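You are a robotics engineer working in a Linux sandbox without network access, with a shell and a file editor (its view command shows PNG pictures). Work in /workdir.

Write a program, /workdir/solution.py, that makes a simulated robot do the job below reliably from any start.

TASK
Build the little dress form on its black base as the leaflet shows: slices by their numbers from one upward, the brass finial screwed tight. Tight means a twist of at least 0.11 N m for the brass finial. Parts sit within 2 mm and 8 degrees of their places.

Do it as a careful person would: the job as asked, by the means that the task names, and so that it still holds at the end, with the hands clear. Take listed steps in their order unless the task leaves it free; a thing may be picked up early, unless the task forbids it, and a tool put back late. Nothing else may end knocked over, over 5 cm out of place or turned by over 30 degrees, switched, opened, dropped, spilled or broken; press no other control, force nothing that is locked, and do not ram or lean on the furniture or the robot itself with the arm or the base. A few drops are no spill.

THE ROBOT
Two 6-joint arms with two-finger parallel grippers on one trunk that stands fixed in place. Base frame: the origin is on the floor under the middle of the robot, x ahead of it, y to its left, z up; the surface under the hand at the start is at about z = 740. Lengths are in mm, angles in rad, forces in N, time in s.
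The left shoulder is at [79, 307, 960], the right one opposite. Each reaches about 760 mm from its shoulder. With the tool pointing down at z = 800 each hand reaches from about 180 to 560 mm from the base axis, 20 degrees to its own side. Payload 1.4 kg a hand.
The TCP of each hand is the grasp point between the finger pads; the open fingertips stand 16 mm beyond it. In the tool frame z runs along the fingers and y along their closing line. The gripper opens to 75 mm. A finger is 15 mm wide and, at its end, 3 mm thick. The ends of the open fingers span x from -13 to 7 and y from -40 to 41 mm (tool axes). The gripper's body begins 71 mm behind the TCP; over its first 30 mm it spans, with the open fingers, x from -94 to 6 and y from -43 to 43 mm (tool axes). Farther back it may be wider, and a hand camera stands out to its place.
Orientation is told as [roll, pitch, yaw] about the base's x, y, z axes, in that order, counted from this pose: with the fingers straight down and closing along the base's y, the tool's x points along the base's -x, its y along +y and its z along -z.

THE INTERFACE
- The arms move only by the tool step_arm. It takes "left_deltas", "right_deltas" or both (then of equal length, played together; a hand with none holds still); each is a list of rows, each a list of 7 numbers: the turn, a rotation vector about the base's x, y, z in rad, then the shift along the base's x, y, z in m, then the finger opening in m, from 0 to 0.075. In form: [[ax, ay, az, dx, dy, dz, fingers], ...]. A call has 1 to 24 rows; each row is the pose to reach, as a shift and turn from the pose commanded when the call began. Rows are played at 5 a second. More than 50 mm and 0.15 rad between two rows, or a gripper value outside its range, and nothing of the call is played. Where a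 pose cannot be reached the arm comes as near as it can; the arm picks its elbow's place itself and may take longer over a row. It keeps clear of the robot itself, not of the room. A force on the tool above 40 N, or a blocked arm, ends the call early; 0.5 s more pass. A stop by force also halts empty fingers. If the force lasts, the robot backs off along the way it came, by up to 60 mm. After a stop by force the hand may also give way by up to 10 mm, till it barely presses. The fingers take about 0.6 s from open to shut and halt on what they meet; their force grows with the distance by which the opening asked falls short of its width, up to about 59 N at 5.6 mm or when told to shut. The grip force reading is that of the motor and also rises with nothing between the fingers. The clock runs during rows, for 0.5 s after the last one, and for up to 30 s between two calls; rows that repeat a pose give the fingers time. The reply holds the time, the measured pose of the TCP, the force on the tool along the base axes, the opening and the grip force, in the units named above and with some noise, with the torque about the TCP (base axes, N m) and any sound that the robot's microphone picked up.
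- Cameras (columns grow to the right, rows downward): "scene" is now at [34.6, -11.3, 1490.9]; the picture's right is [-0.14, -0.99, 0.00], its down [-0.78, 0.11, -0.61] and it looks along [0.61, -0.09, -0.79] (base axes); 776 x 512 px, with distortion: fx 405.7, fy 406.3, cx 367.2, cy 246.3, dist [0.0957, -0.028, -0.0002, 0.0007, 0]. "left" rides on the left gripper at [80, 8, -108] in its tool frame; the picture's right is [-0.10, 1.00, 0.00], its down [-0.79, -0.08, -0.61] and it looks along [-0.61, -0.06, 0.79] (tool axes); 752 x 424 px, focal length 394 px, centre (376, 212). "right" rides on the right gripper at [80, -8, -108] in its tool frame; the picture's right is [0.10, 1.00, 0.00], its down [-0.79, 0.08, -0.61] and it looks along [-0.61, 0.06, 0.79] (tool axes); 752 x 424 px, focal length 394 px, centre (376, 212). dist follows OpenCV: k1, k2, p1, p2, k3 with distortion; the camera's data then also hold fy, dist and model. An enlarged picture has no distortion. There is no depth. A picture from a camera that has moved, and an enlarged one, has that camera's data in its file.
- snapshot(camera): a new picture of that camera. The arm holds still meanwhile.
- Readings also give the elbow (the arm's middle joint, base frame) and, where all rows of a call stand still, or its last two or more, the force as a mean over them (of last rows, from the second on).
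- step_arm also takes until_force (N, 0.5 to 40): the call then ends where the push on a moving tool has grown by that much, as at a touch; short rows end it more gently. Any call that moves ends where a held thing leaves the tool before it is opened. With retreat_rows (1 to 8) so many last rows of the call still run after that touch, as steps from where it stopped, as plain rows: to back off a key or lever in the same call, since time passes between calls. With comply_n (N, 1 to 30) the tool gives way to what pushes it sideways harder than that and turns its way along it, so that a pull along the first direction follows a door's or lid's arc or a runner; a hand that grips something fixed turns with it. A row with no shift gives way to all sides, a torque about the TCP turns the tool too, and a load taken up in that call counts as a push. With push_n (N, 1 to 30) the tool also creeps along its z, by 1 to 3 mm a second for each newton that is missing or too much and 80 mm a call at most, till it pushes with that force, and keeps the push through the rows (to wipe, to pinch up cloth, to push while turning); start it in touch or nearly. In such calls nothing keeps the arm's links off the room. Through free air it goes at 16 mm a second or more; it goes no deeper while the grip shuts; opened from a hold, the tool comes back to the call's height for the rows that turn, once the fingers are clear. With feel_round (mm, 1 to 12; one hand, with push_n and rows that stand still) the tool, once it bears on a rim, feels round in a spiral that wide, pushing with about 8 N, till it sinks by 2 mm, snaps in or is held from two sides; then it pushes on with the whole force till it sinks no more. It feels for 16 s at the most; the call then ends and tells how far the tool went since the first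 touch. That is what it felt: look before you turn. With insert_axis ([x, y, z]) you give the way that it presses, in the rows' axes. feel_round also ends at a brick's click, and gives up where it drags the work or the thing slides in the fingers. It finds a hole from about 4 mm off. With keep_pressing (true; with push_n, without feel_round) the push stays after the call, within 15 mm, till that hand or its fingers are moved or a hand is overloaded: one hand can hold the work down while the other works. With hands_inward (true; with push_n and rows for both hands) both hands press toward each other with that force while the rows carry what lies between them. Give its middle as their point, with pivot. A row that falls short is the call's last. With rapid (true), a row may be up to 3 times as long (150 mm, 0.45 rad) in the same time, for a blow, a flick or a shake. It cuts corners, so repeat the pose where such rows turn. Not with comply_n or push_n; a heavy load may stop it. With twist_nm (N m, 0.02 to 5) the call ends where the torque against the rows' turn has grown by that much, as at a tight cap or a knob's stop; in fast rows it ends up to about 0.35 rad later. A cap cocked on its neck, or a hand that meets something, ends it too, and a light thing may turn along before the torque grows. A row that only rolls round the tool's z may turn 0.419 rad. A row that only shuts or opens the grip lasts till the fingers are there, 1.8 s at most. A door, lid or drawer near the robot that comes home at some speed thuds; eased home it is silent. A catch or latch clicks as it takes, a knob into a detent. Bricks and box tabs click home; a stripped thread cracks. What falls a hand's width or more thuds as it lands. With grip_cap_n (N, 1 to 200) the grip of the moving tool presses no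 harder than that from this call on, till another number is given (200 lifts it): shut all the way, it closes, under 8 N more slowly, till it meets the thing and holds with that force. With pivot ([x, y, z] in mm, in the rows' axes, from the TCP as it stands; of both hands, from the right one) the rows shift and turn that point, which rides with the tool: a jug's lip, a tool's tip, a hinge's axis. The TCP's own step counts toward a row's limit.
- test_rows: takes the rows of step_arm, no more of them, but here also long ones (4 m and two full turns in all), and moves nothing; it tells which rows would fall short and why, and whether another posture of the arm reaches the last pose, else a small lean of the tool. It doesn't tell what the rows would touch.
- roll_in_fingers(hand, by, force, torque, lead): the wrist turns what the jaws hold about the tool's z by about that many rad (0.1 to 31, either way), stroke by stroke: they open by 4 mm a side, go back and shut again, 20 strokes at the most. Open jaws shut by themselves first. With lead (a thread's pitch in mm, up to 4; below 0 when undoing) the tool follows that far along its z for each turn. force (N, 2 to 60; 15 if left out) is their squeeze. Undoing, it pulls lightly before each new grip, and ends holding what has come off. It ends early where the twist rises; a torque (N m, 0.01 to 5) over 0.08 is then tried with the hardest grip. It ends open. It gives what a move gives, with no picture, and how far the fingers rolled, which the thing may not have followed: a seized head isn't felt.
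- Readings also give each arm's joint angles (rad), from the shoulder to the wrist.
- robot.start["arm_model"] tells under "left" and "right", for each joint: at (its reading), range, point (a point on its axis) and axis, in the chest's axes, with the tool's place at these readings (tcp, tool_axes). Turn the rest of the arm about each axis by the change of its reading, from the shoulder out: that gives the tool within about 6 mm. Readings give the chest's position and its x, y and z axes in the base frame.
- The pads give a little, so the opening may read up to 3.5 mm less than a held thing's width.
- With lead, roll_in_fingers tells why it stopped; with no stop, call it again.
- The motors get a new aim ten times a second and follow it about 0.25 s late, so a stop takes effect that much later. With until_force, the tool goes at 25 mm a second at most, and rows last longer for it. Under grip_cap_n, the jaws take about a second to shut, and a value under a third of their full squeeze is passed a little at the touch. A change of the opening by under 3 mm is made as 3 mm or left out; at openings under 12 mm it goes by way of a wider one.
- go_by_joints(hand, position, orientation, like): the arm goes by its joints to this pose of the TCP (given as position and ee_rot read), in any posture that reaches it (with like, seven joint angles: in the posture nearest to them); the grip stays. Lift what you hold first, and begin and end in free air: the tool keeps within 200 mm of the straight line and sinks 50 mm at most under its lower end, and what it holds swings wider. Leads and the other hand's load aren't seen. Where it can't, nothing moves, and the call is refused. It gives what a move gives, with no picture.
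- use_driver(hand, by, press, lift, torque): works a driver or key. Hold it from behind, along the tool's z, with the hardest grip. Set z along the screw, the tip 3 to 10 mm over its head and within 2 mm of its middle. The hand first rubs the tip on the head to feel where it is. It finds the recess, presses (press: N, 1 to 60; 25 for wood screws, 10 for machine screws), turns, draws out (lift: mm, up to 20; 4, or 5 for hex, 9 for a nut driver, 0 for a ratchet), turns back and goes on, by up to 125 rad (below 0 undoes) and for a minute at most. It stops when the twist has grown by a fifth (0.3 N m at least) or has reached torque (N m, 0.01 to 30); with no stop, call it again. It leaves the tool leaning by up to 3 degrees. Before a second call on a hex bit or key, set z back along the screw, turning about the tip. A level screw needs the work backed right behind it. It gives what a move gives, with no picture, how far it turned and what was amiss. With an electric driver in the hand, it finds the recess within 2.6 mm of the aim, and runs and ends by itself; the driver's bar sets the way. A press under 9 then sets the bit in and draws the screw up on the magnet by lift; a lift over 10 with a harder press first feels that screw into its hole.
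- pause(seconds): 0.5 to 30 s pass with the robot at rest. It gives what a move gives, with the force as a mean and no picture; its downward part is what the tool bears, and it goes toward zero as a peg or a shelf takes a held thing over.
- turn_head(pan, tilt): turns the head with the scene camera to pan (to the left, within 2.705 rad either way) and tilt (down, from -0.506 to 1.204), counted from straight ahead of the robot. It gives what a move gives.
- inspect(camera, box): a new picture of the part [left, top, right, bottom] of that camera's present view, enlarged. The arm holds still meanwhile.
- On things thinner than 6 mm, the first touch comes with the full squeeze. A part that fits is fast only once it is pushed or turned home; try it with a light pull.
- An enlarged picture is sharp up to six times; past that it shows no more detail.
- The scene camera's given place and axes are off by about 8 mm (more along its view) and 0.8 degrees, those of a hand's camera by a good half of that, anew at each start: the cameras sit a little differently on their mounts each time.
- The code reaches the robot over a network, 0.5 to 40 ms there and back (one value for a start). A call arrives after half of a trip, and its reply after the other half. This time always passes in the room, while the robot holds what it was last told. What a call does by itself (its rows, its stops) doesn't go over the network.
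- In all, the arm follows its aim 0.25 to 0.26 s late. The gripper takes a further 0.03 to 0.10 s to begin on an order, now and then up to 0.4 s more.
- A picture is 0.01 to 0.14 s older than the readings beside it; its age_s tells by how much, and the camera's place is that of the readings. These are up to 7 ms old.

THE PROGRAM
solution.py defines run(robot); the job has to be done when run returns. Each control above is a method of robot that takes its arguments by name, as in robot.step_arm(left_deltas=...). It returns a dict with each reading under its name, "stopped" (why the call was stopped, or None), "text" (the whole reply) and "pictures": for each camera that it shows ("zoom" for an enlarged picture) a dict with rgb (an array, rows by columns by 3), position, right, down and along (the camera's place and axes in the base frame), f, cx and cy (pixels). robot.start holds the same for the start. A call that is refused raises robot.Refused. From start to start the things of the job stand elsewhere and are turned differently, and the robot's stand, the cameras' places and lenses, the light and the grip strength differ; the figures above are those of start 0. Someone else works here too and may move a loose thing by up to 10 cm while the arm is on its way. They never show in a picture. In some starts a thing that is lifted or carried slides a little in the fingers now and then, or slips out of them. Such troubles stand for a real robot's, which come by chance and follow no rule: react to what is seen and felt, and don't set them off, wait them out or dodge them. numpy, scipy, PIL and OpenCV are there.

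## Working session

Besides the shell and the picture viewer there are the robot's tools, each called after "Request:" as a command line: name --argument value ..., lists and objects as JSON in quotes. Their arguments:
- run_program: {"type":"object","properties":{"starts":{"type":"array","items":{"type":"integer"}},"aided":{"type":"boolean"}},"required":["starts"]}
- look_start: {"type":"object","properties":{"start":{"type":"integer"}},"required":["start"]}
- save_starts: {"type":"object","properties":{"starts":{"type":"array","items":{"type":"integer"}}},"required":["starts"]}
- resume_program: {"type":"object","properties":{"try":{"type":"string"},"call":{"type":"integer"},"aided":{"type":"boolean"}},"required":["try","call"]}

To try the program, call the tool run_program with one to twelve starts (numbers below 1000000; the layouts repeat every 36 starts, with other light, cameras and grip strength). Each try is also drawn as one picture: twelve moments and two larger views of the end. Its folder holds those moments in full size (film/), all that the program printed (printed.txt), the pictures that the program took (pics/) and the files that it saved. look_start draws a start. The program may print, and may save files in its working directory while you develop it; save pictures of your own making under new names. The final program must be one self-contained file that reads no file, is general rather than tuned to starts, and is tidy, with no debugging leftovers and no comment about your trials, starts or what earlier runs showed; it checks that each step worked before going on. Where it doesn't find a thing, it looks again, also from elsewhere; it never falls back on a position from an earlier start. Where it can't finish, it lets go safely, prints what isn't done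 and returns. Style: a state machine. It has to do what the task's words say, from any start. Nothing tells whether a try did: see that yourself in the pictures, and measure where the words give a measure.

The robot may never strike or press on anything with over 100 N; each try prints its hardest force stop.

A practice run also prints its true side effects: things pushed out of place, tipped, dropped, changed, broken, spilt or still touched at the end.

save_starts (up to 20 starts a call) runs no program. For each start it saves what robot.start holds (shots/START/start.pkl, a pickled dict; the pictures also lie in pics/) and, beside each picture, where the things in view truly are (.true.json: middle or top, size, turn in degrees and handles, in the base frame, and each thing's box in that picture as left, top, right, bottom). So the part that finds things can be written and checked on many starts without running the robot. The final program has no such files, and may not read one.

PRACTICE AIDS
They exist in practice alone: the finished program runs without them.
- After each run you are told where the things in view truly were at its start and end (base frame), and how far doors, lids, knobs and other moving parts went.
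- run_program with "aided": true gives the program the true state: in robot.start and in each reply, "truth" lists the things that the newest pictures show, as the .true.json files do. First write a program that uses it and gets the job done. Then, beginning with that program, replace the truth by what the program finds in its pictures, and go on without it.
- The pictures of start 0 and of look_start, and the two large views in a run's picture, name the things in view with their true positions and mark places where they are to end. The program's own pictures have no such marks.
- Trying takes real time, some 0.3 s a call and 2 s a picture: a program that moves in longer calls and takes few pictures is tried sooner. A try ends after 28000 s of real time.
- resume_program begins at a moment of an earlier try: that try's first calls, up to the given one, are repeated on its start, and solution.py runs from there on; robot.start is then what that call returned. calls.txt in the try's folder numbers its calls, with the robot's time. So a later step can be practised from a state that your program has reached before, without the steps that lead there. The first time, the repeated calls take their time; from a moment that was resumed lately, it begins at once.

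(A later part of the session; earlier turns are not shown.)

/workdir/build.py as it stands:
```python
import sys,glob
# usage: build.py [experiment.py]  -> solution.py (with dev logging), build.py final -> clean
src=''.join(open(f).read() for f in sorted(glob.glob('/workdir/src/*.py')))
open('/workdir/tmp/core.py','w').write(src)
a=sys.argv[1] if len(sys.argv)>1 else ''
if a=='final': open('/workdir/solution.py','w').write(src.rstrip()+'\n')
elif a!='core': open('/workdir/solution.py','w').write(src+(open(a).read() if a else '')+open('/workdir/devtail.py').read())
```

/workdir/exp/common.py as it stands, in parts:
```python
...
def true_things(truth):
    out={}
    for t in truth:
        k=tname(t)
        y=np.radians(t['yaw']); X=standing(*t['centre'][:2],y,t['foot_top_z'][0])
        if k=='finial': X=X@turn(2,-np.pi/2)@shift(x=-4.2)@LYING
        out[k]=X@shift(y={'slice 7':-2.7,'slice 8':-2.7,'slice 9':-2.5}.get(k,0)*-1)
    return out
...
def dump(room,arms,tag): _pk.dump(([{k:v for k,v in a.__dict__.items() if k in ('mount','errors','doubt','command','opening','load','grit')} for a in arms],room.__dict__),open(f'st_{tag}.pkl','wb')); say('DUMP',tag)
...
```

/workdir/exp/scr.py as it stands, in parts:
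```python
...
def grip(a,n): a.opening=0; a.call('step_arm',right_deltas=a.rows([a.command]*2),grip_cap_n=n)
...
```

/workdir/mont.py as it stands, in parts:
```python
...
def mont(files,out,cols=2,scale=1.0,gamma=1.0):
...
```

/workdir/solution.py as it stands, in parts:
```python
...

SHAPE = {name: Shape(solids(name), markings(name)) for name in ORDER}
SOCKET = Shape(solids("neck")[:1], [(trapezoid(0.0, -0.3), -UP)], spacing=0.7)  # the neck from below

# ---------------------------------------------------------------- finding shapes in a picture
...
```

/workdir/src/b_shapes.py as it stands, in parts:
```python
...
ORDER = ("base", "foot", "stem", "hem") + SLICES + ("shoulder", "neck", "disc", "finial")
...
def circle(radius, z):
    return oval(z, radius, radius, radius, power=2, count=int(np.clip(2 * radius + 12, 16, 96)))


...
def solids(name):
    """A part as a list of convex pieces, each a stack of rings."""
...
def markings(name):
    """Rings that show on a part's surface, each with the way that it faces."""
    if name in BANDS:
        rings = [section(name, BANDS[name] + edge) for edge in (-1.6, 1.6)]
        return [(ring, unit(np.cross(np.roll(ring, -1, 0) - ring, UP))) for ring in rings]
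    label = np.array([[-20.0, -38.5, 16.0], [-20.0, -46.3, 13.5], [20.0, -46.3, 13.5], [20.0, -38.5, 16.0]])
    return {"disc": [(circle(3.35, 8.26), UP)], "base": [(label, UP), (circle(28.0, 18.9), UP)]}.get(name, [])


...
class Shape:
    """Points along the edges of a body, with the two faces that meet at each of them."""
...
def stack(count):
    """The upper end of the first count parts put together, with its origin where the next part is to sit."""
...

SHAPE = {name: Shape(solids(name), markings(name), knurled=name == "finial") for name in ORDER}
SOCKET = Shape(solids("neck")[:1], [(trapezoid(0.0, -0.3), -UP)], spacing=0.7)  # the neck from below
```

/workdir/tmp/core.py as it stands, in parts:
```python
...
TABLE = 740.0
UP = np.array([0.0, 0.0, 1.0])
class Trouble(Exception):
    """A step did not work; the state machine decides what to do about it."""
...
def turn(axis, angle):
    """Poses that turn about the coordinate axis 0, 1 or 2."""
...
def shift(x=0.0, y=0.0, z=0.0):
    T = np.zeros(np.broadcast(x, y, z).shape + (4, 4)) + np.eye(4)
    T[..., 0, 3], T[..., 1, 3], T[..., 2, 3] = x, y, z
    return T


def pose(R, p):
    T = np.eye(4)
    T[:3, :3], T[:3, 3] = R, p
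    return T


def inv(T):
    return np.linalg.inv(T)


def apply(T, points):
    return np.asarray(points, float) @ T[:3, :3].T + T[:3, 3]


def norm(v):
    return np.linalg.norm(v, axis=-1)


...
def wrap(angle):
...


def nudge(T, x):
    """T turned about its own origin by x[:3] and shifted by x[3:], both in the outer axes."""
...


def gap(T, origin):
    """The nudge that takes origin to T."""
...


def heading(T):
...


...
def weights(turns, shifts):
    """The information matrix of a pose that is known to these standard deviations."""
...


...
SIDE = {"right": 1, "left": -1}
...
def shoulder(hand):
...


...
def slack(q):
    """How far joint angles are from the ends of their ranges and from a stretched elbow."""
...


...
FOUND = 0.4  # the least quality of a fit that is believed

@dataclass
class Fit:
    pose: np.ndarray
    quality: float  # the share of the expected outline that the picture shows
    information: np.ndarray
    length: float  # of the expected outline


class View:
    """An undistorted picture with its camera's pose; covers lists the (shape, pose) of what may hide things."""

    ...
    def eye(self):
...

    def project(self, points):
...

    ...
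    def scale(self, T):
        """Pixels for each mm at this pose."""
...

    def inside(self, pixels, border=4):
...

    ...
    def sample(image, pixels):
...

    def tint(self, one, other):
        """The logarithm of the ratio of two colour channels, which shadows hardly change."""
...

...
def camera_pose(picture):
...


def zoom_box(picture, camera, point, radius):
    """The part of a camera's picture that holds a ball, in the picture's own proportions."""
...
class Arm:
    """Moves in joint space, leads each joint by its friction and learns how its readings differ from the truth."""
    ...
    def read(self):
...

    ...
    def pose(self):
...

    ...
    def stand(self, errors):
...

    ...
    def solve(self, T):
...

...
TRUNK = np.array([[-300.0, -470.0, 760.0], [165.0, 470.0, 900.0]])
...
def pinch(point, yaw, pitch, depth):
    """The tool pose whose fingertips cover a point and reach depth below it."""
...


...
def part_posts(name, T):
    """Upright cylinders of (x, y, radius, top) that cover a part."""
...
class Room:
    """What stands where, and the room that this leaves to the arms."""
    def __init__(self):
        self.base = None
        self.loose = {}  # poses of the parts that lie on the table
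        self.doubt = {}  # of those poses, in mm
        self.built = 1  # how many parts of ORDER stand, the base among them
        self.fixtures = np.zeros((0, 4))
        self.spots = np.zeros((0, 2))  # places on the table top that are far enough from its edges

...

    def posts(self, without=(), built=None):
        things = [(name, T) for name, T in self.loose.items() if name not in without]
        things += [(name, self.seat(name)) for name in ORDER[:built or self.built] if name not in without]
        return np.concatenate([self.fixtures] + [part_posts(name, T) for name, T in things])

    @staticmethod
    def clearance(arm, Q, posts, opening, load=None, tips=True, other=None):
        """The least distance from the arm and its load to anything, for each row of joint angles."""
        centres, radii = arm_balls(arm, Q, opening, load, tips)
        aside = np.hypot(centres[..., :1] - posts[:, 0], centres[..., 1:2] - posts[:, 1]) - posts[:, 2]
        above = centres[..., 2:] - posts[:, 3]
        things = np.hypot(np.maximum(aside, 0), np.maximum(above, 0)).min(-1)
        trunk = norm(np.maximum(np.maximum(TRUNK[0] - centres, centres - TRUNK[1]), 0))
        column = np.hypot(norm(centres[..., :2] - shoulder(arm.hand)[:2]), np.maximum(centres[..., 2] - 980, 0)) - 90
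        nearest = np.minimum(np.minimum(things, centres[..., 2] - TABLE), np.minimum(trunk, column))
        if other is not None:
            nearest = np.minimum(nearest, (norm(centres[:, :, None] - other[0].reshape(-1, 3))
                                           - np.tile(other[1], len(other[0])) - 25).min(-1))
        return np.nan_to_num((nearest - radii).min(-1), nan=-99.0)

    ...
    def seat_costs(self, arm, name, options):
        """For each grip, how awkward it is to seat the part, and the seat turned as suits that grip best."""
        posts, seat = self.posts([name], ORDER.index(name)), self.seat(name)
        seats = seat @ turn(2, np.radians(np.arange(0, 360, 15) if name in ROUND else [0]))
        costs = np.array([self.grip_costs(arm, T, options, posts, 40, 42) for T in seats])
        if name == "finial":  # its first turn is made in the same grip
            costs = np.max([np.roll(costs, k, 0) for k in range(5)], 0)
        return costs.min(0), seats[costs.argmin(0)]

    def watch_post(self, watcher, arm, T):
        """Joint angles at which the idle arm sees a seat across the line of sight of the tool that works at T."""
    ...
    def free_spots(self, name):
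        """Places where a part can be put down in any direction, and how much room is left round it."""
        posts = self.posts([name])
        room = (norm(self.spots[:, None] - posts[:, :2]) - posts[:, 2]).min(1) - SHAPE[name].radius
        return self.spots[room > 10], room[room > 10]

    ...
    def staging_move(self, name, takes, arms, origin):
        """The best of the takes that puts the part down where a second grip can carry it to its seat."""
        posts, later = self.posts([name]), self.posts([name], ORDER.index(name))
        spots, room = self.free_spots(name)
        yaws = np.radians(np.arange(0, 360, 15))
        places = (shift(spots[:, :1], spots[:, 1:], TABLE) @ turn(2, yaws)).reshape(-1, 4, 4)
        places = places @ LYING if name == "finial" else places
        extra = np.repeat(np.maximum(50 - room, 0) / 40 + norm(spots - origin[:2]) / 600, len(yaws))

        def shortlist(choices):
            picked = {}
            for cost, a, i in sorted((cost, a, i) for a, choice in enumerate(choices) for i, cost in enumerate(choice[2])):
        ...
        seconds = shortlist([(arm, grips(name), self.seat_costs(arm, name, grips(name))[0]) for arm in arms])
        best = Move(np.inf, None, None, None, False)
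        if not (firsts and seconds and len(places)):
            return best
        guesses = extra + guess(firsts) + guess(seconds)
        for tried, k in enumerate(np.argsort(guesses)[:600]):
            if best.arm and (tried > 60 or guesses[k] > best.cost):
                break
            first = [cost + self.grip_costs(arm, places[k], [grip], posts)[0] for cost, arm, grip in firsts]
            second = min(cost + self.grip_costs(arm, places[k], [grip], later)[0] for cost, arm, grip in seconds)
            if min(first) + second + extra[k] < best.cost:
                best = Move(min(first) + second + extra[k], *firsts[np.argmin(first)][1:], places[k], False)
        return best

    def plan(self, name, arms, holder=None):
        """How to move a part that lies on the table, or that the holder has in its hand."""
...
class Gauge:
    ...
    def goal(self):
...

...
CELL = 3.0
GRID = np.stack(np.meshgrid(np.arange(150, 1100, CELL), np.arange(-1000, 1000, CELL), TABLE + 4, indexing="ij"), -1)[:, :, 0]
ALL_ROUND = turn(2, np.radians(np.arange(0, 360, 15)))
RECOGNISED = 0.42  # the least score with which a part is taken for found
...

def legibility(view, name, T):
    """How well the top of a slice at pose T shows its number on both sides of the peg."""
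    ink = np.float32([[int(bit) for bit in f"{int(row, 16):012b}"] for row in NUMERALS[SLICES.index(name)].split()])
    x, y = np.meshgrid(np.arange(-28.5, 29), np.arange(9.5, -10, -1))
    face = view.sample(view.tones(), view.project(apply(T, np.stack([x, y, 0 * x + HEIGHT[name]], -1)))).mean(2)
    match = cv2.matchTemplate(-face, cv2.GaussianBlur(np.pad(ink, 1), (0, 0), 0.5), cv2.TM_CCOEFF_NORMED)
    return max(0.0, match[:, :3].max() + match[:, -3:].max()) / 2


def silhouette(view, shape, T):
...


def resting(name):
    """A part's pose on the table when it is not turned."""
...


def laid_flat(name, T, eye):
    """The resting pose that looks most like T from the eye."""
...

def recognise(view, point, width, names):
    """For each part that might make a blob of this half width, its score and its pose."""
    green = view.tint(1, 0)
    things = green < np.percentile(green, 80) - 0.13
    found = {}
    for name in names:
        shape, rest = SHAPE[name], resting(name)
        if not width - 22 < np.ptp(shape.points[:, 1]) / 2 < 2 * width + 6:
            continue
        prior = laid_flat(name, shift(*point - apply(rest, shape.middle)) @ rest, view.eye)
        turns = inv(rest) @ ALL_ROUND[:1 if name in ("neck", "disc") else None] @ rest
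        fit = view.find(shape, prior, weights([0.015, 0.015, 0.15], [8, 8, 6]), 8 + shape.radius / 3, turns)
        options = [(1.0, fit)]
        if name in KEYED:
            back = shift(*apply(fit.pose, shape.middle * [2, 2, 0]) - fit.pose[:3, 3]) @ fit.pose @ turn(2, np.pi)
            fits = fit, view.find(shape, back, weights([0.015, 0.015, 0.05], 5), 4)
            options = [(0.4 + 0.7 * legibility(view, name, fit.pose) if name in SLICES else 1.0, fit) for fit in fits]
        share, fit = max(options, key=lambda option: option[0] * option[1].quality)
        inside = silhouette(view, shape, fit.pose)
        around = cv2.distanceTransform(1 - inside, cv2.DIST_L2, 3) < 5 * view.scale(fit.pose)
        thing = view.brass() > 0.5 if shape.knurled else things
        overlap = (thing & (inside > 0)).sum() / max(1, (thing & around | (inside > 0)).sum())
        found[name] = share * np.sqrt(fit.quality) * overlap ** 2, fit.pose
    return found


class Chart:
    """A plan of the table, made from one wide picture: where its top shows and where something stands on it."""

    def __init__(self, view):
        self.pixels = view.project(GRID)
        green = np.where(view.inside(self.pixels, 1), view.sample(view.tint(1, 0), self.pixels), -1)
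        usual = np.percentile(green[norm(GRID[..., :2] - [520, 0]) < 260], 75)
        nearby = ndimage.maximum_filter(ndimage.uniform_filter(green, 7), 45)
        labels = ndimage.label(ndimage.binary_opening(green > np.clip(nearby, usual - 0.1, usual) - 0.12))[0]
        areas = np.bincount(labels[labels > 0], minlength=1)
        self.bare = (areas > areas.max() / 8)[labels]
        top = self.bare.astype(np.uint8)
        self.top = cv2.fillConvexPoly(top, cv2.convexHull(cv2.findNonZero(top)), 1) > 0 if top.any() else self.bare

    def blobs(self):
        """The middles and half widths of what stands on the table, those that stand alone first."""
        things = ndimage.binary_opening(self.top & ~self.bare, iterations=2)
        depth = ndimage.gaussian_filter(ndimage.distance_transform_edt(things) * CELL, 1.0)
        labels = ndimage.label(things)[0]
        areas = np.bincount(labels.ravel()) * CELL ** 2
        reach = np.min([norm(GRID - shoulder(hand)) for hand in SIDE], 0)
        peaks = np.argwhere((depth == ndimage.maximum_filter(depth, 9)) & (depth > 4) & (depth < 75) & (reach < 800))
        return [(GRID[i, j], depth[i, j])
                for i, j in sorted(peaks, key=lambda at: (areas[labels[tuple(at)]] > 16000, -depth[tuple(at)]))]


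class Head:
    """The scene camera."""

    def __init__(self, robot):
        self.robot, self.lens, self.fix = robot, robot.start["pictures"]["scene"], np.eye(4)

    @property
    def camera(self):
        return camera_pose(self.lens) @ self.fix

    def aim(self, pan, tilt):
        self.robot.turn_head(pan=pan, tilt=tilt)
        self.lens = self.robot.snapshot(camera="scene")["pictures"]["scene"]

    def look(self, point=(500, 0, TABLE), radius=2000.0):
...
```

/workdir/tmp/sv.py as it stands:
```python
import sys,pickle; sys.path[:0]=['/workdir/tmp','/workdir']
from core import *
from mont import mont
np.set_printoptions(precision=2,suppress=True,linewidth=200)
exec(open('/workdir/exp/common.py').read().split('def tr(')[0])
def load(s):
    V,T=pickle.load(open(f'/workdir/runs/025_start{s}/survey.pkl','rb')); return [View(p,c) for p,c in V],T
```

View /workdir/tmp/m1.png

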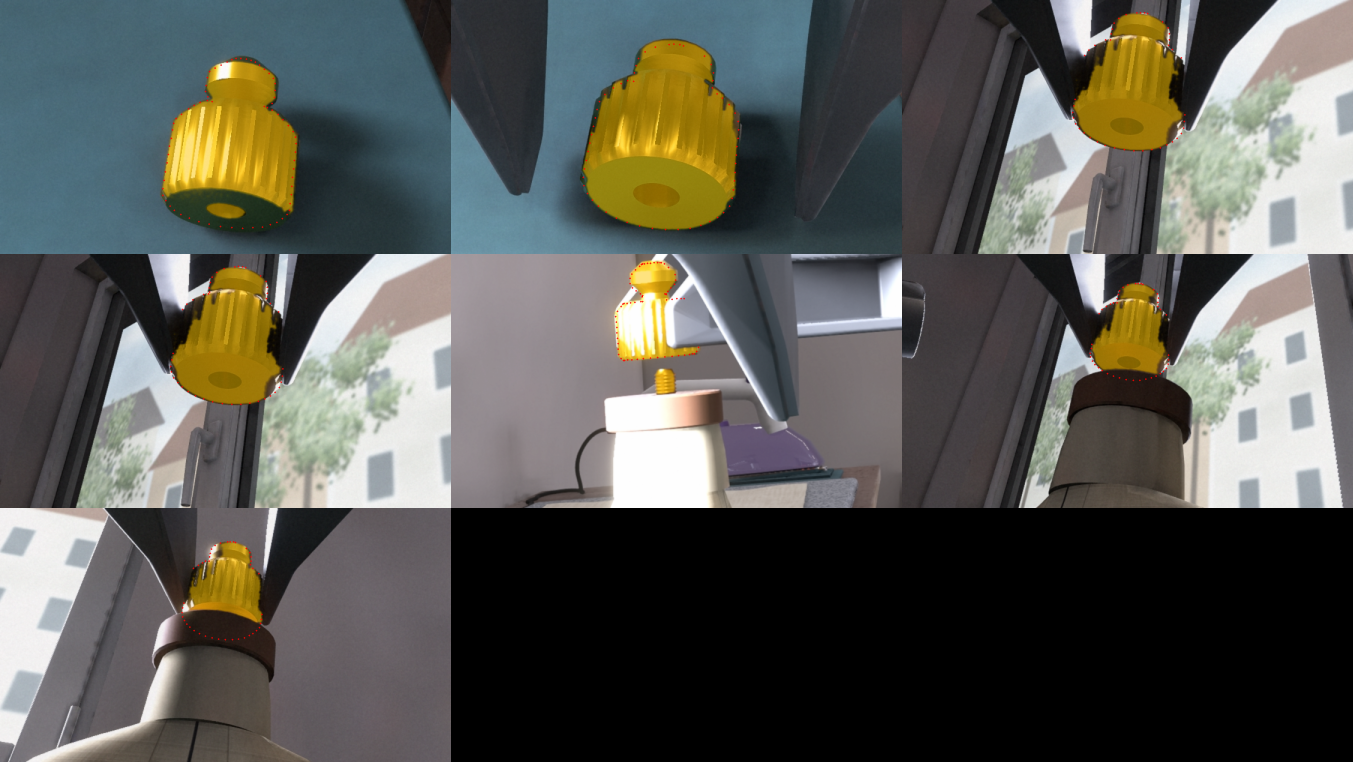

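```bash
cd /workdir; cat exp/e7.py exp/e9.py; cut -c1-170 runs/024_start0/dev.txt | head -50; cut -c1-150 runs/021_start0/dev.txt | sed -n '1,14p'; python3 -c "
import json,glob
for t in json.load(open(glob.glob('shots/0/pics/*scene.true.json')[0])):
    if isinstance(t,dict) and 'form' not in t['name']: print(t)
" | cut -c1-200; cat tplan.py lg.sh
```

```text
exec(open('/workdir/exp/common.py').read()); exec(open('/workdir/exp/scr.py').read())
def tt(tag):
    T={tname(t):t for t in STATE['truth']}
    say('T',tag,*['%s %s y%d t%s|'%(k[0]+k[-1],np.array(T[k]['centre'],int)%100,T[k]['yaw'],T[k].get('tilt')) for k in ('finial','neck','slice 4','foot') if k in T])
def stroke(a,X,y0,y1,step,drop,twist):
    n=int(abs(y1-y0)/step)+1; path=a.solve(np.array([shift(*drop*k/n)@hold(X,y0+(y1-y0)*k/n) for k in range(1,n+1)]))
    out=[]; pl=a.play; a.play=lambda c,hold=0: out.extend(c); a.follow(path); del a.play
    r=a.call('step_arm',right_deltas=a.rows(out),twist_nm=twist); a.command=out[-1]
    say('stroke',r['stopped'],'yaw %.0f'%np.degrees(heading(a.pose@DOWN)),'F',r['right_wrist_force'],r['right_torque'],r['right_gripper_force'])
    return r['stopped']
def run(robot):
    room,arms=restore(robot,'/workdir/runs/019_start0/st_five.pkl'); a,L=arms; S=stack(16); S.name='stack16'
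    hi,lo=np.radians([75,-33]); X=room.seat('finial')@turn(2,-.45); rise=5; drift=np.array([-1.,2.5,0])
    for i in range(20):
        swing(a,shift(z=rise)@X,lo,hi,.12,exact=True); X,rise=gauge(room,a,S,rise,X); G=shift(z=rise)@X; a.settle(hold(G,hi),1.6,tries=1); tt(i)
        if rise<1.2: dump(room,arms,'n%d'%i)
        a.opening=0; a.call('step_arm',right_deltas=a.rows([a.command]*2),grip_cap_n=12)
        st=stroke(a,G,hi,lo,.08,drift-[0,0,.3],.15)
        if st: a.look(X[:3,3],90); tt('held'); break
        a.jaws(42)
    a.call('step_arm',right_deltas=[[0,0,0,0,0,0,.042]]*2); a.look(X[:3,3],40); tt('open')
exec(open('/workdir/exp/common.py').read()); exec(open('/workdir/exp/scr.py').read())
def run(robot):
    STATE['base']=np.array([495,-140.])
    room,arms=restore(robot,'/workdir/runs/021_start0/st_n15.pkl'); a,L=arms; S=stack(16); S.name='stack16'
    def see(tag): robot.snapshot(camera='scene'); offsets(tag)
    hi,lo=np.radians([75,-33]); X=room.seat('finial')@turn(2,-.45); X,rise=gauge(room,a,S,.7,X); G=shift(z=rise)@X; drift=np.array([-1.,2.5,0])
    grip(a,30); st=stroke(a,G,hi,lo,.08,drift,.17); see('stop')
    v=a.look(X[:3,3],50); f=v.find(S,X@turn(2,-.6),weights([.01,.01,.3],2.5),7,np.radians([-20,-10,0,10,20])); say('wind q %.2f'%f.quality,np.degrees(heading(f.pose))+90)
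    rock(a,shift(*X[:3,3]),[32]); see('unwound'); a.jaws(42); a.jump(a.q); dump(room,arms,'tight')
    y=heading(a.pose@DOWN); mid=np.radians(20); swing(a,G,y,mid-.55,.12,exact=True); X,rise=gauge(room,a,S,rise,X@turn(2,-.1)); tw=wrap(heading(X)+np.pi/2); say('twist',np.degrees(tw)); G=shift(z=rise)@X
    a.settle(hold(G,mid-.55),1,tries=3); grip(a,15); see('gripped'); t=np.degrees(tw)
    rock(a,shift(*X[:3,3]),np.array([28,-23,18,-13,9,-5,2,0])-t); see('rocked'); a.jaws(42); see('free'); X,rise=gauge(room,a,S,rise,X@turn(2,-tw)); say('twist',np.degrees(wrap(heading(X)+np.pi/2))); dump(room,arms,'rocked')
    for i in range(2):
        T={tname(t):t for t in STATE['truth']}; d=np.r_[STATE['base']-T['neck']['centre'][:2],0]; say('d',d)
        G=shift(z=rise)@X; a.settle(hold(G,mid),.8,tries=3); grip(a,15); say(a.settle(shift(*d*1.3)@a.pose,.6,tries=3)); see('moved'); a.jaws(42); see('free'); X,rise=gauge(room,a,S,rise,X)
2|1|1067 gauge q 0.70 0.68 [ 2.4 -1.8 -0.1] rise 0.86
4|1|1078 TEXT stopped in row 19 (right hand): the torque grew by the amount asked; the commanded pose is now the measured one
4|1|1078 stroke stopped in row 19 (right hand): the torque grew by the amount asked; the commanded pose is now the measured one yaw -3 F [3.7, 2.8, 3.2] [-0.09, 0.01, 0.1
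5|2|1078 O stop ft:0,0,-4 sm:0,1,-8 hm:0,1,-12 s1:-0,2,-17 s2:0,3,-22 s3:0,3,-26 s4:-0,4,-31 s5:0,4,-37 s6:1,4,-43 s7:1,5,-48 s8:-0,5,-53 s9:1,6,-58 sr:0,6,-64 nk:2,7,-69
6|3|1078 wind q 0.50 -67.0703541223188
8|4|1081 O unwound ft:0,0,-3 sm:0,1,-5 hm:0,1,-8 s1:-0,1,-11 s2:0,1,-14 s3:0,2,-17 s4:-0,2,-20 s5:0,2,-23 s6:-0,3,-25 s7:0,3,-28 s8:-0,3,-31 s9:-0,3,-34 sr:-0,4,-36 nk:0,
10|4|1083 DUMP tight
12|5|1085 gauge q 0.58 0.77 [-0.6  2.3 -0.1] rise 0.68
12|5|1085 twist -30.576061700965603
17|6|1092 O gripped ft:0,0,-3 sm:0,0,-5 hm:0,1,-8 s1:1,1,-11 s2:0,1,-14 s3:1,2,-17 s4:1,1,-20 s5:1,2,-23 s6:1,2,-25 s7:1,2,-28 s8:1,2,-31 s9:2,2,-34 sr:2,3,-37 nk:2,3,-40
21|7|1106 O rocked ft:0,0,-2 sm:0,0,-2 hm:0,0,-2 s1:-0,0,-5 s2:0,0,-7 s3:1,0,-10 s4:1,1,-11 s5:1,1,-12 s6:1,2,-12 s7:1,1,-12 s8:1,1,-11 s9:2,2,-10 sr:3,2,-10 nk:3,2,-10 d
23|8|1107 O free ft:0,0,-2 sm:0,0,-2 hm:-1,0,-2 s1:-0,0,-5 s2:0,0,-7 s3:0,0,-10 s4:-0,1,-11 s5:-1,1,-12 s6:-1,2,-12 s7:-1,1,-12 s8:-1,1,-11 s9:-0,2,-10 sr:-0,2,-10 nk:0,2
24|9|1107 gauge q 0.56 0.60 [-1.8 -0.8 -0.5] rise 0.75
24|9|1107 twist -1.3055041712599726
24|9|1107 DUMP rocked
24|9|1107 d [ 0. -2.  0.]
30|9|1116 0.6532037286375075
31|10|1116 O moved ft:0,0,-2 sm:0,0,-2 hm:-1,0,-2 s1:-0,0,-5 s2:-1,0,-7 s3:0,0,-10 s4:-0,0,-11 s5:-1,1,-12 s6:-1,1,-12 s7:-1,1,-12 s8:-1,1,-11 s9:-0,1,-10 sr:-0,0,-10 nk:
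33|11|1117 O free ft:0,0,-2 sm:0,0,-2 hm:-1,0,-2 s1:-0,0,-5 s2:-1,0,-7 s3:0,0,-10 s4:-0,0,-11 s5:-1,1,-12 s6:-1,1,-12 s7:-1,1,-12 s8:-1,1,-11 s9:-0,1,-10 sr:-0,0,-10 nk:0
34|12|1117 gauge q 0.60 0.67 [-0.3 -3.  -0.1] rise 0.49
34|12|1117 d [0. 0. 0.]
38|12|1124 0.0
39|13|1124 O moved ft:0,0,-2 sm:0,0,-2 hm:-1,0,-2 s1:-0,0,-5 s2:0,0,-7 s3:0,0,-10 s4:-0,0,-11 s5:-1,1,-12 s6:-1,1,-12 s7:-1,1,-12 s8:-1,1,-11 s9:-0,1,-10 sr:-0,0,-10 nk:0
41|14|1125 O free ft:0,0,-2 sm:0,0,-2 hm:-1,0,-2 s1:-0,0,-5 s2:-1,0,-7 s3:0,0,-10 s4:-0,0,-11 s5:-1,1,-12 s6:-1,1,-12 s7:-1,1,-12 s8:-1,1,-11 s9:-0,1,-10 sr:-0,0,-10 nk:0
42|15|1125 gauge q 0.59 0.73 [-0.6 -0.1  0.3] rise 0.54
42|15|1125 real 169 cpu 2
4|1|807 gauge q 0.74 0.62 [ 1.4 -0.8  0.4] rise 5.05
5|1|808 T 0 fl [96 63 49] y-103 t0| nk [96 63 21] y-117 t0| s4 [96 61 92] y-98 t0| ft [95 60 73] y-91 t0|
7|1|818 stroke None yaw -31 F [-7.1, -7.6, 0.3] [0.09, -0.06, 0.12] 11.3
10|2|824 gauge q 0.77 0.64 [-0.   0.3  0. ] rise 4.76
10|2|824 T 1 fl [96 63 49] y149 t0| nk [96 63 21] y-118 t0| s4 [96 61 92] y-99 t0| ft [95 60 73] y-91 t0|
12|2|835 stroke None yaw -31 F [-6.3, -7.9, -0.3] [0.13, -0.11, 0.12] 15.1
15|3|842 gauge q 0.76 0.67 [-0.4  0.1 -0.4] rise 4.50
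15|3|842 T 2 fl [96 63 48] y42 t0| nk [95 63 21] y-118 t0| s4 [96 61 92] y-100 t0| ft [95 60 73] y-92 t0|
17|3|853 stroke None yaw -31 F [-6.2, -8.2, 0.0] [0.07, -0.03, 0.1] 15.1
20|4|860 gauge q 0.77 0.70 [-0.1  0.3  0.2] rise 4.22
20|4|860 T 3 fl [96 63 48] y-66 t0| nk [96 63 21] y-119 t0| s4 [96 61 92] y-100 t0| ft [95 60 73] y-92 t0|
22|4|869 stroke None yaw -31 F [-5.5, -8.6, -1.3] [0.09, -0.06, 0.11] 14.3
25|5|875 gauge q 0.77 0.68 [ 0.7 -0.7  0.3] rise 3.90
25|5|875 T 4 fl [96 63 48] y-175 t0| nk [96 63 21] y-119 t0| s4 [96 61 92] y-100 t0| ft [95 60 73] y-92 t0|
import sys,time,pickle,json; sys.path.insert(0,'/workdir/tmp')
from core import *
exec(open('/workdir/exp/common.py').read())
BASES={0:(495,-140),6:(495,-140),7:(395,-90)}
def world(s):
    class R: start=pickle.load(open(f'/workdir/shots/{s}/start.pkl','rb'))
    W={}
    for c in ('scene','left','right'): W.update(true_things(json.load(open(f'/workdir/shots/{s}/pics/000_{c}.true.json'))['things']))
    return R,W
if __name__=='__main__':
  for s in BASES:
    R,W=world(s); W.pop('base',0); room=Room(); b=BASES[s]; room.base=standing(*b,-np.pi/2); room.loose=W
    room.fixtures=np.array([[b[0]+260,b[1]+y,10,990] for y in range(-140,200,20)],float)
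    room.spots=np.array([[b[0]+x,b[1]+y] for x in range(-130,200,30) for y in range(-420,500,30)],float)
    arms=[Arm(R,h,dict(R.start)) for h in SIDE]; print('\n',s,end=': ')
    for n in ORDER[1:]:
        if n in W:
            t=time.time(); txt=''
            try:
              for k in range(3):
                m=room.plan(n,arms); txt+='%s%.1f '%(m.arm.hand[0],m.cost)
                if m.final: break
                W[n]=m.goal
            except Trouble: txt+='NONE'
            print(n[-4:],txt,'(%.0fs)'%(time.time()-t) if time.time()-t>2 else '',end='| '); W.pop(n)
        room.built+=1
#!/bin/bash
# lg.sh RUN [grep -v pattern]: compact dev log
d=$(ls -d /workdir/runs/$1* | tail -1); grep -v -e "${2:-zzzz}" -e '^ *[~^]*$' $d/dev.txt | cut -c1-170 | sed 's/  */ /g; s/\[ /[/g; s/\([0-9]\)\.\([] ]\)/\1\2/g'
```

```bash
cd /workdir
python3 - <<'E'
p='src/b_shapes.py'; s=open(p).read()
s=s.replace('''    return {"disc": [(circle(3.35, 8.26), UP)], "base": [(label, UP), (circle(28.0, 18.9), UP)]}.get(name, [])''','''    return {"base": [(label, UP), (circle(28.0, 18.9), UP)], "disc": [(circle(3.35, 8.26), UP)],
            "finial": [(circle(3.25, 0.0), -UP)]}.get(name, [])''')
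s=s.replace('''Shape(solids(name), markings(name), knurled=name == "finial") for name in ORDER}
''','''Shape(solids(name), markings(name)) for name in ORDER}
OUTLINE = {**SHAPE, "finial": Shape(solids("finial"), knurled=True)}  # the shapes by which parts are searched for
''')
open(p,'w').write(s)

p='src/g_survey.py'; s=open(p).read()
s=s.replace("shape, rest = SHAPE[name], resting(name)","shape, rest = OUTLINE[name], resting(name)")
a=s.index('class Chart:')
s=s[:a]+'''class Chart:
    """A plan of the table, made from one wide picture: where its top shows and where something stands on it."""

    def __init__(self, view):
        self.view, self.pixels = view, view.project(GRID)
        shown = view.inside(self.pixels, 1)
        green = np.where(shown, view.sample(view.tint(1, 0), self.pixels), -1)
        usual = np.percentile(green[shown & (GRID[..., 0] < 800)], 80)
        nearby = ndimage.maximum_filter(ndimage.uniform_filter(green, 7), 45)
        labels = ndimage.label(ndimage.binary_opening(green > np.clip(nearby, usual - 0.1, usual) - 0.12))[0]
        areas = np.bincount(labels[labels > 0], minlength=1)
        self.bare = (areas > areas.max() / 8)[labels]
        top = self.bare.astype(np.uint8)
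        self.top = cv2.fillConvexPoly(top, cv2.convexHull(cv2.findNonZero(top)), 1) > 0 if top.any() else self.bare

    def behind(self, covers):
        """The cells that shapes, given as (shape, pose), hide."""
        mask = sum((silhouette(self.view, *cover) for cover in covers), np.zeros(self.view.size[::-1], np.float32))
        return self.view.sample(mask, self.pixels) > 0.5

    def blobs(self):
        """The cells in the middle of what stands on the table and its half widths; lone things come first."""
        things = ndimage.binary_opening(self.top & ~self.bare, iterations=2)
        depth = ndimage.gaussian_filter(ndimage.distance_transform_edt(things) * CELL, 1.0)
        labels = ndimage.label(things)[0]
        large = np.bincount(labels.ravel()) * CELL ** 2 > LARGE
        peaks = (depth == ndimage.maximum_filter(depth, 9)) & (depth > 4) & (depth < 75) & IN_REACH
        return sorted(((cell, depth[cell]) for cell in zip(*np.nonzero(peaks))),
                      key=lambda blob: (large[labels[blob[0]]], -blob[1]))

    def furnish(self, room):
        """Tell the room of the large things on the table, of what may stand beyond it and of its free top."""
        def distance(cells):
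            return ndimage.distance_transform_edt(~cells) * CELL

        def fence(cells, height):
            points = GRID[cells & ~ndimage.binary_erosion(cells) & IN_REACH, :2]
            points = points[np.unique((points // 20).astype(int), axis=0, return_index=True)[1]]
            return np.c_[points, np.full((len(points), 2), [8, TABLE + height])]

        depth = GRID[..., :2] @ room.base[:2, 1]
        depth -= depth[self.top].min()
        things = ndimage.binary_opening(self.top & ~self.bare & (distance(self.behind(room.covers())) > 25), iterations=3)
        labels = ndimage.label(things)[0]
        large = [labels == k for k in np.nonzero(np.bincount(labels.ravel()) * CELL ** 2 > LARGE)[0] if k]
        fences = [fence(cells, 260 if depth[cells].max() > depth[self.top].max() - 120 else 80) for cells in large]
        beyond = distance(self.top)
        fences += [fence((abs(beyond - away) < CELL) & (depth > 100), height) for away, height in ((20, 150), (70, 320))]
        room.fixtures = np.concatenate(fences)
        free = (distance(sum(large, ~self.top)) > 55) & (norm(GRID[..., :2] - room.base[:2, 3]) < 480) & IN_REACH
        room.spots = GRID[::10, ::10, :2][free[::10, ::10]]


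def search(eye, names, wanted, covers):
    """Look at the blobs that the covers leave unexplained till the wanted parts are found; eye is the head or an arm."""
    chart, views, found = Chart(eye.look()), [], {}
    known = chart.behind(covers + chart.view.covers)
    for cell, width in chart.blobs()[:45]:
        if all(name in found and found[name].score > 0.6 for name in wanted):
            break
        if known[cell]:
            continue
        point = GRID[cell]
        view = next((view for view in views
                     if view.inside(view.project(point), (1.5 * width + 18) * view.scale(shift(*point)))), None)
        if view is None:
            view = eye.look(point, 70)
            views.append(view)
        best = max(recognise(view, point, width, names), key=lambda find: find.score, default=None)
        if best and best.score > (found[best.name].score if best.name in found else RECOGNISED):
            found[best.name] = best
            known |= chart.behind([(SHAPE[best.name], best.pose)])
    return list(found.values())


class Head:
    """The scene camera."""

    def __init__(self, robot):
        self.robot, self.lens, self.fix = robot, robot.start["pictures"]["scene"], np.eye(4)

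    @property
    def camera(self):
        return camera_pose(self.lens) @ self.fix

    def aim(self, pan, tilt):
        self.robot.turn_head(pan=pan, tilt=tilt)
        self.lens = self.robot.snapshot(camera="scene")["pictures"]["scene"]

    def look(self, point=(500, 0, TABLE), radius=2000.0):
        box = zoom_box(self.lens, self.camera, point, radius)
        return View(self.robot.inspect(camera="scene", box=box)["pictures"]["zoom"], self.camera)

    def level(self, finds):
        """Correct the camera's height and lean, and the finds with it, so that the parts stand flat on the table."""
        rows, vague = [0, 1, 5], weights(0.05, 30)
        total, pull = weights(0.014, 10)[np.ix_(rows, rows)], np.zeros(3)
        for find in finds:
            fit = find.view.fit(OUTLINE[find.name], find.pose, find.pose, vague, (0.8, 0.5, 0.35, 0.35))
            x, y = fit.pose[:2, 3] - self.camera[:2, 3]
            rate = np.array([[1, 0, 0], [0, 1, 0], [y, -x, 1]])
            trust = inv(inv(fit.information / 4 + vague)[np.ix_(rows, rows)] + np.diag([0.005, 0.005, 2.0]) ** 2)
            total += rate.T @ trust @ rate
            pull += rate.T @ trust @ gap(laid_flat(find.name, fit.pose, self.camera[:3, 3]), fit.pose)[rows]
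        change = np.zeros(6)
        change[rows] = np.linalg.solve(total, pull)
        self.fix = inv(camera_pose(self.lens)) @ nudge(self.camera, change)
        for find in finds:
            find.pose, find.eye = self.camera @ inv(find.view.camera) @ find.pose, self.camera[:3, 3]

    def posture(self, room, covers=()):
        """How the top of the finished stack stands against the base: its sideways offset and its twist."""
        seat, trust = room.seat("finial"), weights([0.004, 0.004, 0.3], [4, 4, 0.05])
        view = self.look(room.base[:3, 3], 75)
        view.covers = room.covers()
        base = view.find(SHAPE["base"], room.base, trust, 6)
        view = self.look(apply(seat, [0, 0, -25]), 65)
        view.covers = [(SHAPE["finial"], seat), *covers]
        top = view.find(TOP, seat, trust, 12, turn(2, np.radians(np.arange(-80, 41, 8))))
        if top.quality < FOUND:
            raise Trouble("the top of the form is not to be seen")
        origin = base.pose if base.quality > FOUND else room.base
        return (top.pose - origin)[:3, 3] * [1, 1, 0], wrap(heading(top.pose) - heading(origin))


'''
s=s.replace('''ALL_ROUND =''','''IN_REACH = np.min([norm(GRID - shoulder(hand)) for hand in SIDE], 0) < 850
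LARGE = 16000.0  # a blob of more square mm than this is no single part
ALL_ROUND =''')
s=s.replace('''def legibility(''','''@dataclass
class Find:
    name: str
    score: float
    pose: np.ndarray
    view: View
    eye: np.ndarray


def legibility(''')
s=s.replace('''"""For each part that might make a blob of this half width, its score and its pose."""''','''"""A find for each part that might make a blob of this half width."""''')
s=s.replace("    found = {}\n    for name in names:\n        shape, rest","    for name in names:\n        shape, rest")
s=s.replace('''        found[name] = share * np.sqrt(fit.quality) * overlap ** 2, fit.pose
    return found
''','''        yield Find(name, share * np.sqrt(fit.quality) * overlap ** 2, fit.pose, view, view.eye)
''')
open(p,'w').write(s)
p='src/b_shapes.py'; s=open(p).read()
s=s.replace('SOCKET = ','TOP = stack(len(ORDER) - 1)  # what the finial is screwed onto\nSOCKET = ')
open(p,'w').write(s)
p='src/e_plan.py'; s=open(p).read()
s=s.replace('''        self.doubt = {}  # of those poses, in mm
''','')
s=s.replace('''    def posts(self, without=(), built=None):
        things = [(name, T) for name, T in self.loose.items() if name not in without]
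        things += [(name, self.seat(name)) for name in ORDER[:built or self.built] if name not in without]
        return np.concatenate([self.fixtures] + [part_posts(name, T) for name, T in things])
''','''    def things(self, without=()):
        stacked = [(name, self.seat(name)) for name in ORDER[:self.built]]
        return [(name, T) for name, T in stacked + list(self.loose.items()) if name not in without]

    def covers(self):
        return [(SHAPE[name], T) for name, T in self.things()]

    def posts(self, without=()):
        return np.concatenate([self.fixtures] + [part_posts(name, T) for name, T in self.things(without)])
''')
s=s.replace("self.built = 1  #","self.built = 0  #")
s=s.replace("posts, seat = self.posts([name], ORDER.index(name)), self.seat(name)","posts, seat = self.posts([name]), self.seat(name)")
s=s.replace("        posts, later = self.posts([name]), self.posts([name], ORDER.index(name))\n","        posts = self.posts([name])\n").replace("[grip], later)","[grip], posts)")
s=s.replace('''        trunk = norm(np.maximum(np.maximum(TRUNK[0] - centres, centres - TRUNK[1]), 0))
        column = np.hypot(norm(centres[..., :2] - shoulder(arm.hand)[:2]), np.maximum(centres[..., 2] - 980, 0)) - 90
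''','''        own = apply(inv(arm.stand(arm.errors)), centres)
        trunk = norm(np.maximum(np.maximum(TRUNK[0] - own, own - TRUNK[1]), 0))
        column = np.hypot(norm(own[..., :2] - shoulder(arm.hand)[:2]), np.maximum(own[..., 2] - 980, 0)) - 90
''')
open(p,'w').write(s)
E
python3 build.py core; cd tmp; cat > t3.py <<'E'
from sv import *
import core,time
class H(Head):
    def __init__(s,V): s.V=V; s.fix=np.eye(4); c=V[0].camera; s.lens=dict(right=c[:3,0],down=c[:3,1],along=c[:3,2],position=c[:3,3])
    def look(s,point=None,radius=0):
        if point is None: return s.V[0]
        return max(s.V[1:],key=lambda v:np.minimum(v.project(point),v.size-v.project(point)).min())
for s in map(int,sys.argv[1:]):
    V,T=load(s); X=true_things(T.values()); h=H(V); t=time.time(); finds=search(h,ORDER,ORDER,[]); h.level(finds); F={f.name:laid_flat(f.name,f.pose,f.eye) for f in finds}
    K=[k for k in X if k in F]; A=np.array([F[k][:2,3] for k in K]); B=np.array([X[k][:2,3] for k in K])
    a,b=A-A.mean(0),B-B.mean(0); th=np.arctan2((a[:,0]*b[:,1]-a[:,1]*b[:,0]).sum(),(a*b).sum()); e=a@turn(2,th)[:2,:2].T-b
    yaw={k:np.degrees(wrap(heading(F[k]@inv(resting(k)))+th-heading(X[k]@inv(resting(k))))) for k in K if k not in('neck','disc')}
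    room=Room(); room.loose=dict(F); room.base=room.loose.pop('base'); room.built=1; V[0].camera=h.camera; Chart(V[0]).furnish(room); pickle.dump(room.__dict__,open(f'room{s}.pkl','wb'))
    print(s,'miss',[k for k in ORDER if k not in F],'t%.0f'%(time.time()-t),'res %.1f max %.1f'%(np.sqrt((e**2).mean()),norm(e).max()),'yaw',{k:round(v) for k,v in yaw.items() if abs(v)>3},'min %.2f'%min(f.score for f in finds),len(room.fixtures),len(room.spots))
E
(python3 t3.py 0 1 2 3 4 5 > o1.txt &  python3 t3.py 6 7 8 9 10 11 > o2.txt; wait); cat o1.txt o2.txt
cat > t9.py <<'E'
from sv import *
ims=[]
for s in (0,3,4,8,9,11):
    V,T=load(s); v=V[0]; room=Room(); room.__dict__.update(pickle.load(open(f'room{s}.pkl','rb'))); im=v.sample(v.rgb,v.project(GRID)).copy()
    px=lambda p:tuple(int(a) for a in ((p[:2]-GRID[0,0,:2])/CELL)[::-1])
    for f in room.posts(): cv2.circle(im,px(f),int(f[2]/CELL),(255,0,0) if f[3]>990 else (255,160,0) if f[3]>880 else (255,255,255),1)
    for f in room.spots: cv2.circle(im,px(f),1,(0,255,0),-1)
    ims.append(im[::-1,::-1,::-1])
mont(ims,'m1.png',2)
E
python3 t9.py
```

```text
0 miss [] t39 res 0.7 max 2.2 yaw {} min 0.65 187 379
1 miss [] t40 res 0.8 max 1.8 yaw {} min 0.59 176 366
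2 miss [] t33 res 0.9 max 2.0 yaw {} min 0.65 161 370
3 miss [] t36 res 0.8 max 2.3 yaw {} min 0.70 171 376
4 miss [] t35 res 0.9 max 2.0 yaw {} min 0.65 161 396
5 miss [] t51 res 0.8 max 2.1 yaw {} min 0.74 194 376
6 miss [] t41 res 0.7 max 1.9 yaw {} min 0.63 177 372
7 miss [] t41 res 0.7 max 2.4 yaw {} min 0.71 204 391
8 miss [] t36 res 0.8 max 2.5 yaw {} min 0.61 284 382
9 miss [] t34 res 0.8 max 2.4 yaw {} min 0.73 225 380
10 miss [] t38 res 0.6 max 1.3 yaw {} min 0.57 196 396
11 miss [] t36 res 0.8 max 2.5 yaw {} min 0.68 218 385
```

View /workdir/tmp/m1.png

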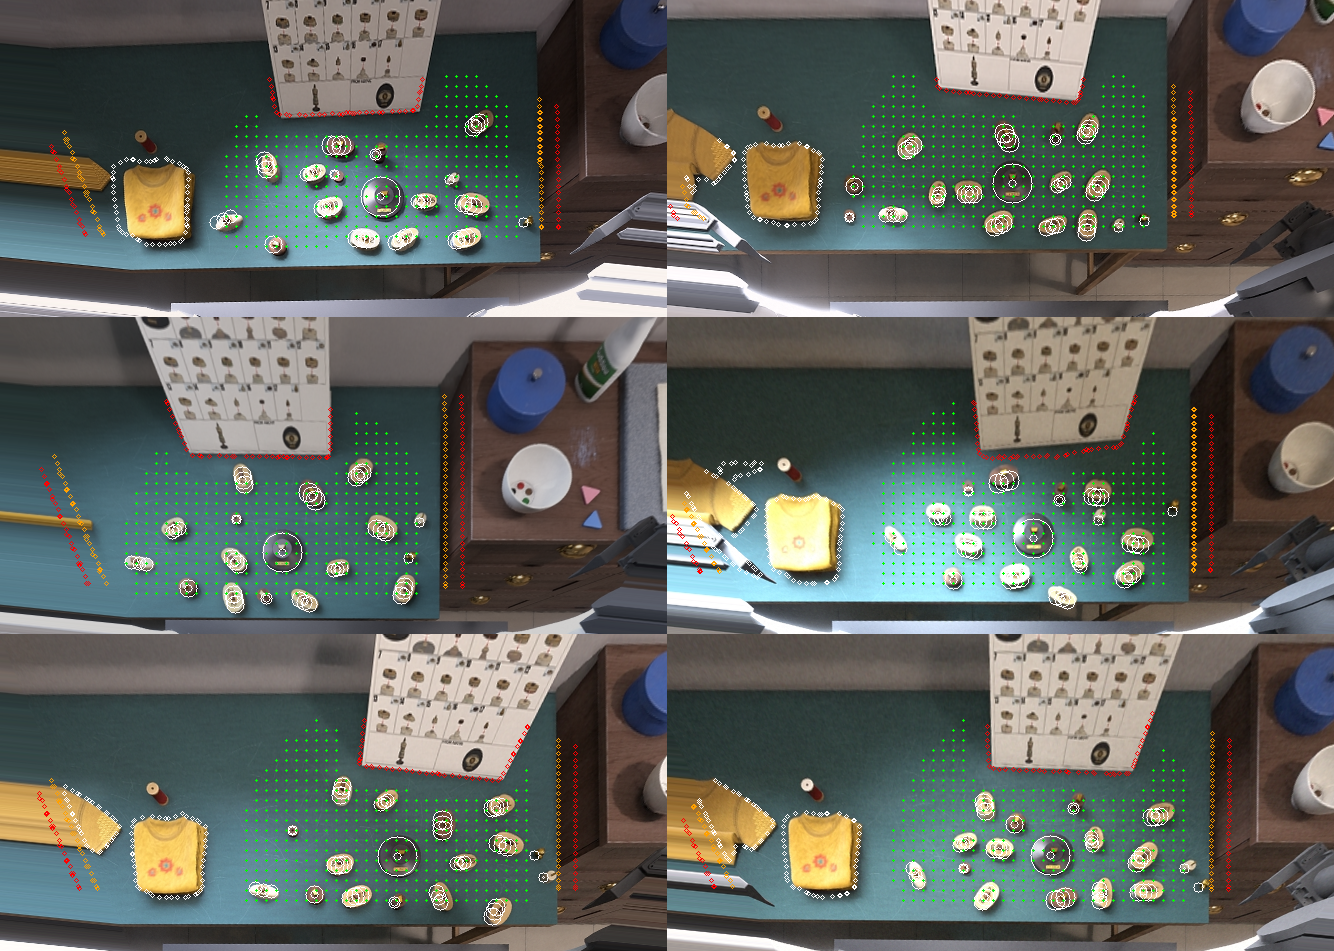

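```bash
cd /workdir; cat > tplan.py <<'E'
import sys,time,pickle,json; sys.path.insert(0,'/workdir/tmp')
from core import *
class R: start=pickle.load(open(f'/workdir/shots/0/start.pkl','rb'))
def world(s):
    room=Room(); room.__dict__.update(pickle.load(open(f'/workdir/tmp/room{s}.pkl','rb'))); return room,[Arm(R,h,dict(R.start)) for h in SIDE]
if __name__=='__main__':
  for s in map(int,sys.argv[1:]):
    room,arms=world(s); W=room.loose; print(s,room.base[:2,3].round(),end=': '); t=time.time()
    for n in ORDER[1:]:
        txt=''
        try:
            for k in range(3):
                m=room.plan(n,arms); txt+='%s%.0f'%(m.arm.hand[0],m.cost)
                if m.final: break
                W[n]=m.goal
            w=arms[m.arm is arms[0]]; room.watch_post(w,m.arm,m.goal@m.grip.pose)
        except Trouble as e: txt+='NONE'+str(e)[3:8]
        print(n[0]+n[-1]+':'+txt,end=' '); W.pop(n); room.built+=1
    yaws=np.radians(np.arange(-120,121,3)); out=[]; room.built-=1
    for a in arms:
      for p in (50,55,60,65):
        Q=a.solve(np.array([shift(*room.seat('finial')[:3,3])@shift(z=3)@pinch((0,0,8.5),y,np.radians(p),5.) for y in yaws])); ok=(slack(Q)>.08)&(room.clearance(a,Q,room.posts(),42,tips=False)>3)
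        lab=ndimage.label(ok)[0]
        if lab.any(): y=np.degrees(yaws[lab==np.bincount(lab)[1:].argmax()+1]); out.append('%s%d:%d..%d'%(a.hand[0],p,y[0],y[-1]))
    print('t%.0f'%(time.time()-t),*out)
E
(python3 tplan.py 0 1 2 3 4 5 > tmp/o1.txt &  python3 tplan.py 6 7 8 9 10 11 > tmp/o2.txt; wait); cat tmp/o1.txt tmp/o2.txt
```

```text
0 [ 511. -139.]: ft:l0r0 sm:r1r0 hm:r1 s1:r0 s2:r0 s3:r0 s4:l0r0 s5:r0 s6:r0 s7:r3 s8:r0 s9:r0 sr:l0r0 nk:r0 dc:r0 fl:r6r1 t4 r50:-42..81 r55:-45..84 r60:-45..84 r65:-48..87 l55:-57..-29 l60:-75..-14 l65:-84..-6
1 [493.  18.]: ft:l0 sm:l0 hm:r1 s1:r0 s2:l0 s3:r1 s4:l0 s5:l0 s6:l0 s7:r1l0 s8:l0 s9:r0 sr:l0l0 nk:r0l0 dc:l0 fl:r4r1 t5 r50:-12..84 r55:-18..90 r60:-21..93 r65:-24..96 l50:-87..21 l55:-93..27 l60:-96..29 l65:-99..29
2 [488.  20.]: ft:r0 sm:r0 hm:l0 s1:r0r0 s2:r0 s3:l1 s4:l0 s5:r0 s6:l0 s7:r0 s8:l0l0 s9:r0l0 sr:l0 nk:r1 dc:l0 fl:r7r1 t4 r50:-12..87 r55:-18..90 r60:-21..96 r65:-24..99 l50:-90..24 l55:-93..27 l60:-96..29 l65:-99..33
3 [550. -37.]: ft:l1l0 sm:r2 hm:NONEway t s1:r2 s2:r0 s3:r0 s4:l1r0 s5:r0r0 s6:l0r0 s7:r1 s8:r0 s9:r0r0 sr:l1r0 nk:r1r1 dc:l1r1 fl:r1r0 t7 r50:-12..69 r55:-21..78 r60:-24..81 r65:-29..87 l50:-57..-12 l55:-69..0 l60:-78..9 l65:-84..14
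4 [396. 152.]: ft:l0 sm:l1 hm:l1 s1:r0l0 s2:r1l0 s3:l0r0 s4:l1 s5:r1 s6:l0 s7:r0l0 s8:l2 s9:l2 sr:l0 nk:r0l0 dc:l0 fl:r0 t4 r50:14..93 r55:6..99 r60:3..105 r65:-3..111 l50:-90..45 l55:-90..45 l60:-90..45 l65:-90..42
5 [498. -94.]: ft:l0 sm:l2r0 hm:r1l0 s1:r0r0 s2:l0r0 s3:r1 s4:l1r0 s5:r0 s6:l0 s7:r2 s8:r0 s9:r0 sr:l1r0 nk:r0r0 dc:r0 fl:NONEway t t5 r50:-36..87 r55:-39..90 r60:-39..90 r65:-42..93 l50:-69..-14 l55:-78..-6 l60:-87..3 l65:-93..9
6 [ 496. -154.]: ft:l0r0 sm:r1r0 hm:l1 s1:r0 s2:r0 s3:r0 s4:r1 s5:r0r0 s6:l2 s7:r0 s8:l0r0 s9:r0 sr:l0r0 nk:r0r0 dc:r1 fl:r0 t4 r50:-45..81 r55:-48..84 r60:-48..84 r65:-48..87 l55:-59..-33 l60:-75..-14 l65:-84..-9
7 [393. -91.]: ft:r0 sm:r0 hm:r2 s1:r0 s2:r0 s3:l3 s4:l1 s5:r1 s6:l0 s7:r1 s8:r0 s9:r1 sr:l2l0 nk:r1r0 dc:r0 fl:r1 t5 r50:-36..99 r55:-36..99 r60:-36..99 r65:-36..99 l50:-105..6 l55:-108..9 l60:-111..12 l65:-114..14
8 [437. -99.]: ft:r0 sm:r0 hm:r0 s1:r0 s2:l1l0 s3:r0 s4:l0r0 s5:r0 s6:l0l0 s7:r0r0 s8:r0 s9:l2r0 sr:l3 nk:r0 dc:r1 fl:r6r0 t7 r50:-39..93 r55:-39..96 r60:-39..96 r65:-39..96 l50:-90..-3 l55:-96..3 l60:-102..9 l65:-105..12
9 [ 434. -193.]: ft:l0 sm:l0 hm:r0 s1:r1 s2:r2 s3:r0 s4:r2 s5:r0 s6:r0 s7:r2 s8:r0 s9:r1 sr:r1r0 nk:r2r0 dc:r0 fl:r2r0 t5 r50:-51..84 r55:-51..84 r60:-51..84 r65:-51..84 l55:-75..-29 l60:-87..-18 l65:-96..-12
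10 [435.   3.]: ft:NONEway t sm:r1r0 hm:r1 s1:r0 s2:r0 s3:l1 s4:l0 s5:r0 s6:r0l0 s7:r0r0 s8:l0 s9:r2 sr:l0 nk:r0r0 dc:l0 fl:r2 t5 r50:-21..99 r55:-24..102 r60:-27..105 r65:-27..105 l50:-99..24 l55:-102..27 l60:-105..27 l65:-105..29
11 [ 437. -149.]: ft:r0 sm:r1 hm:l1 s1:r1 s2:r0l0 s3:r1 s4:r2 s5:r0 s6:r0 s7:r0 s8:l0r0 s9:r0 sr:l0r0 nk:r0r0 dc:r0 fl:NONEway t t4 r50:-45..90 r55:-45..90 r60:-45..90 r65:-45..90 l50:-78..-21 l55:-87..-12 l60:-96..-3 l65:-102..0
```

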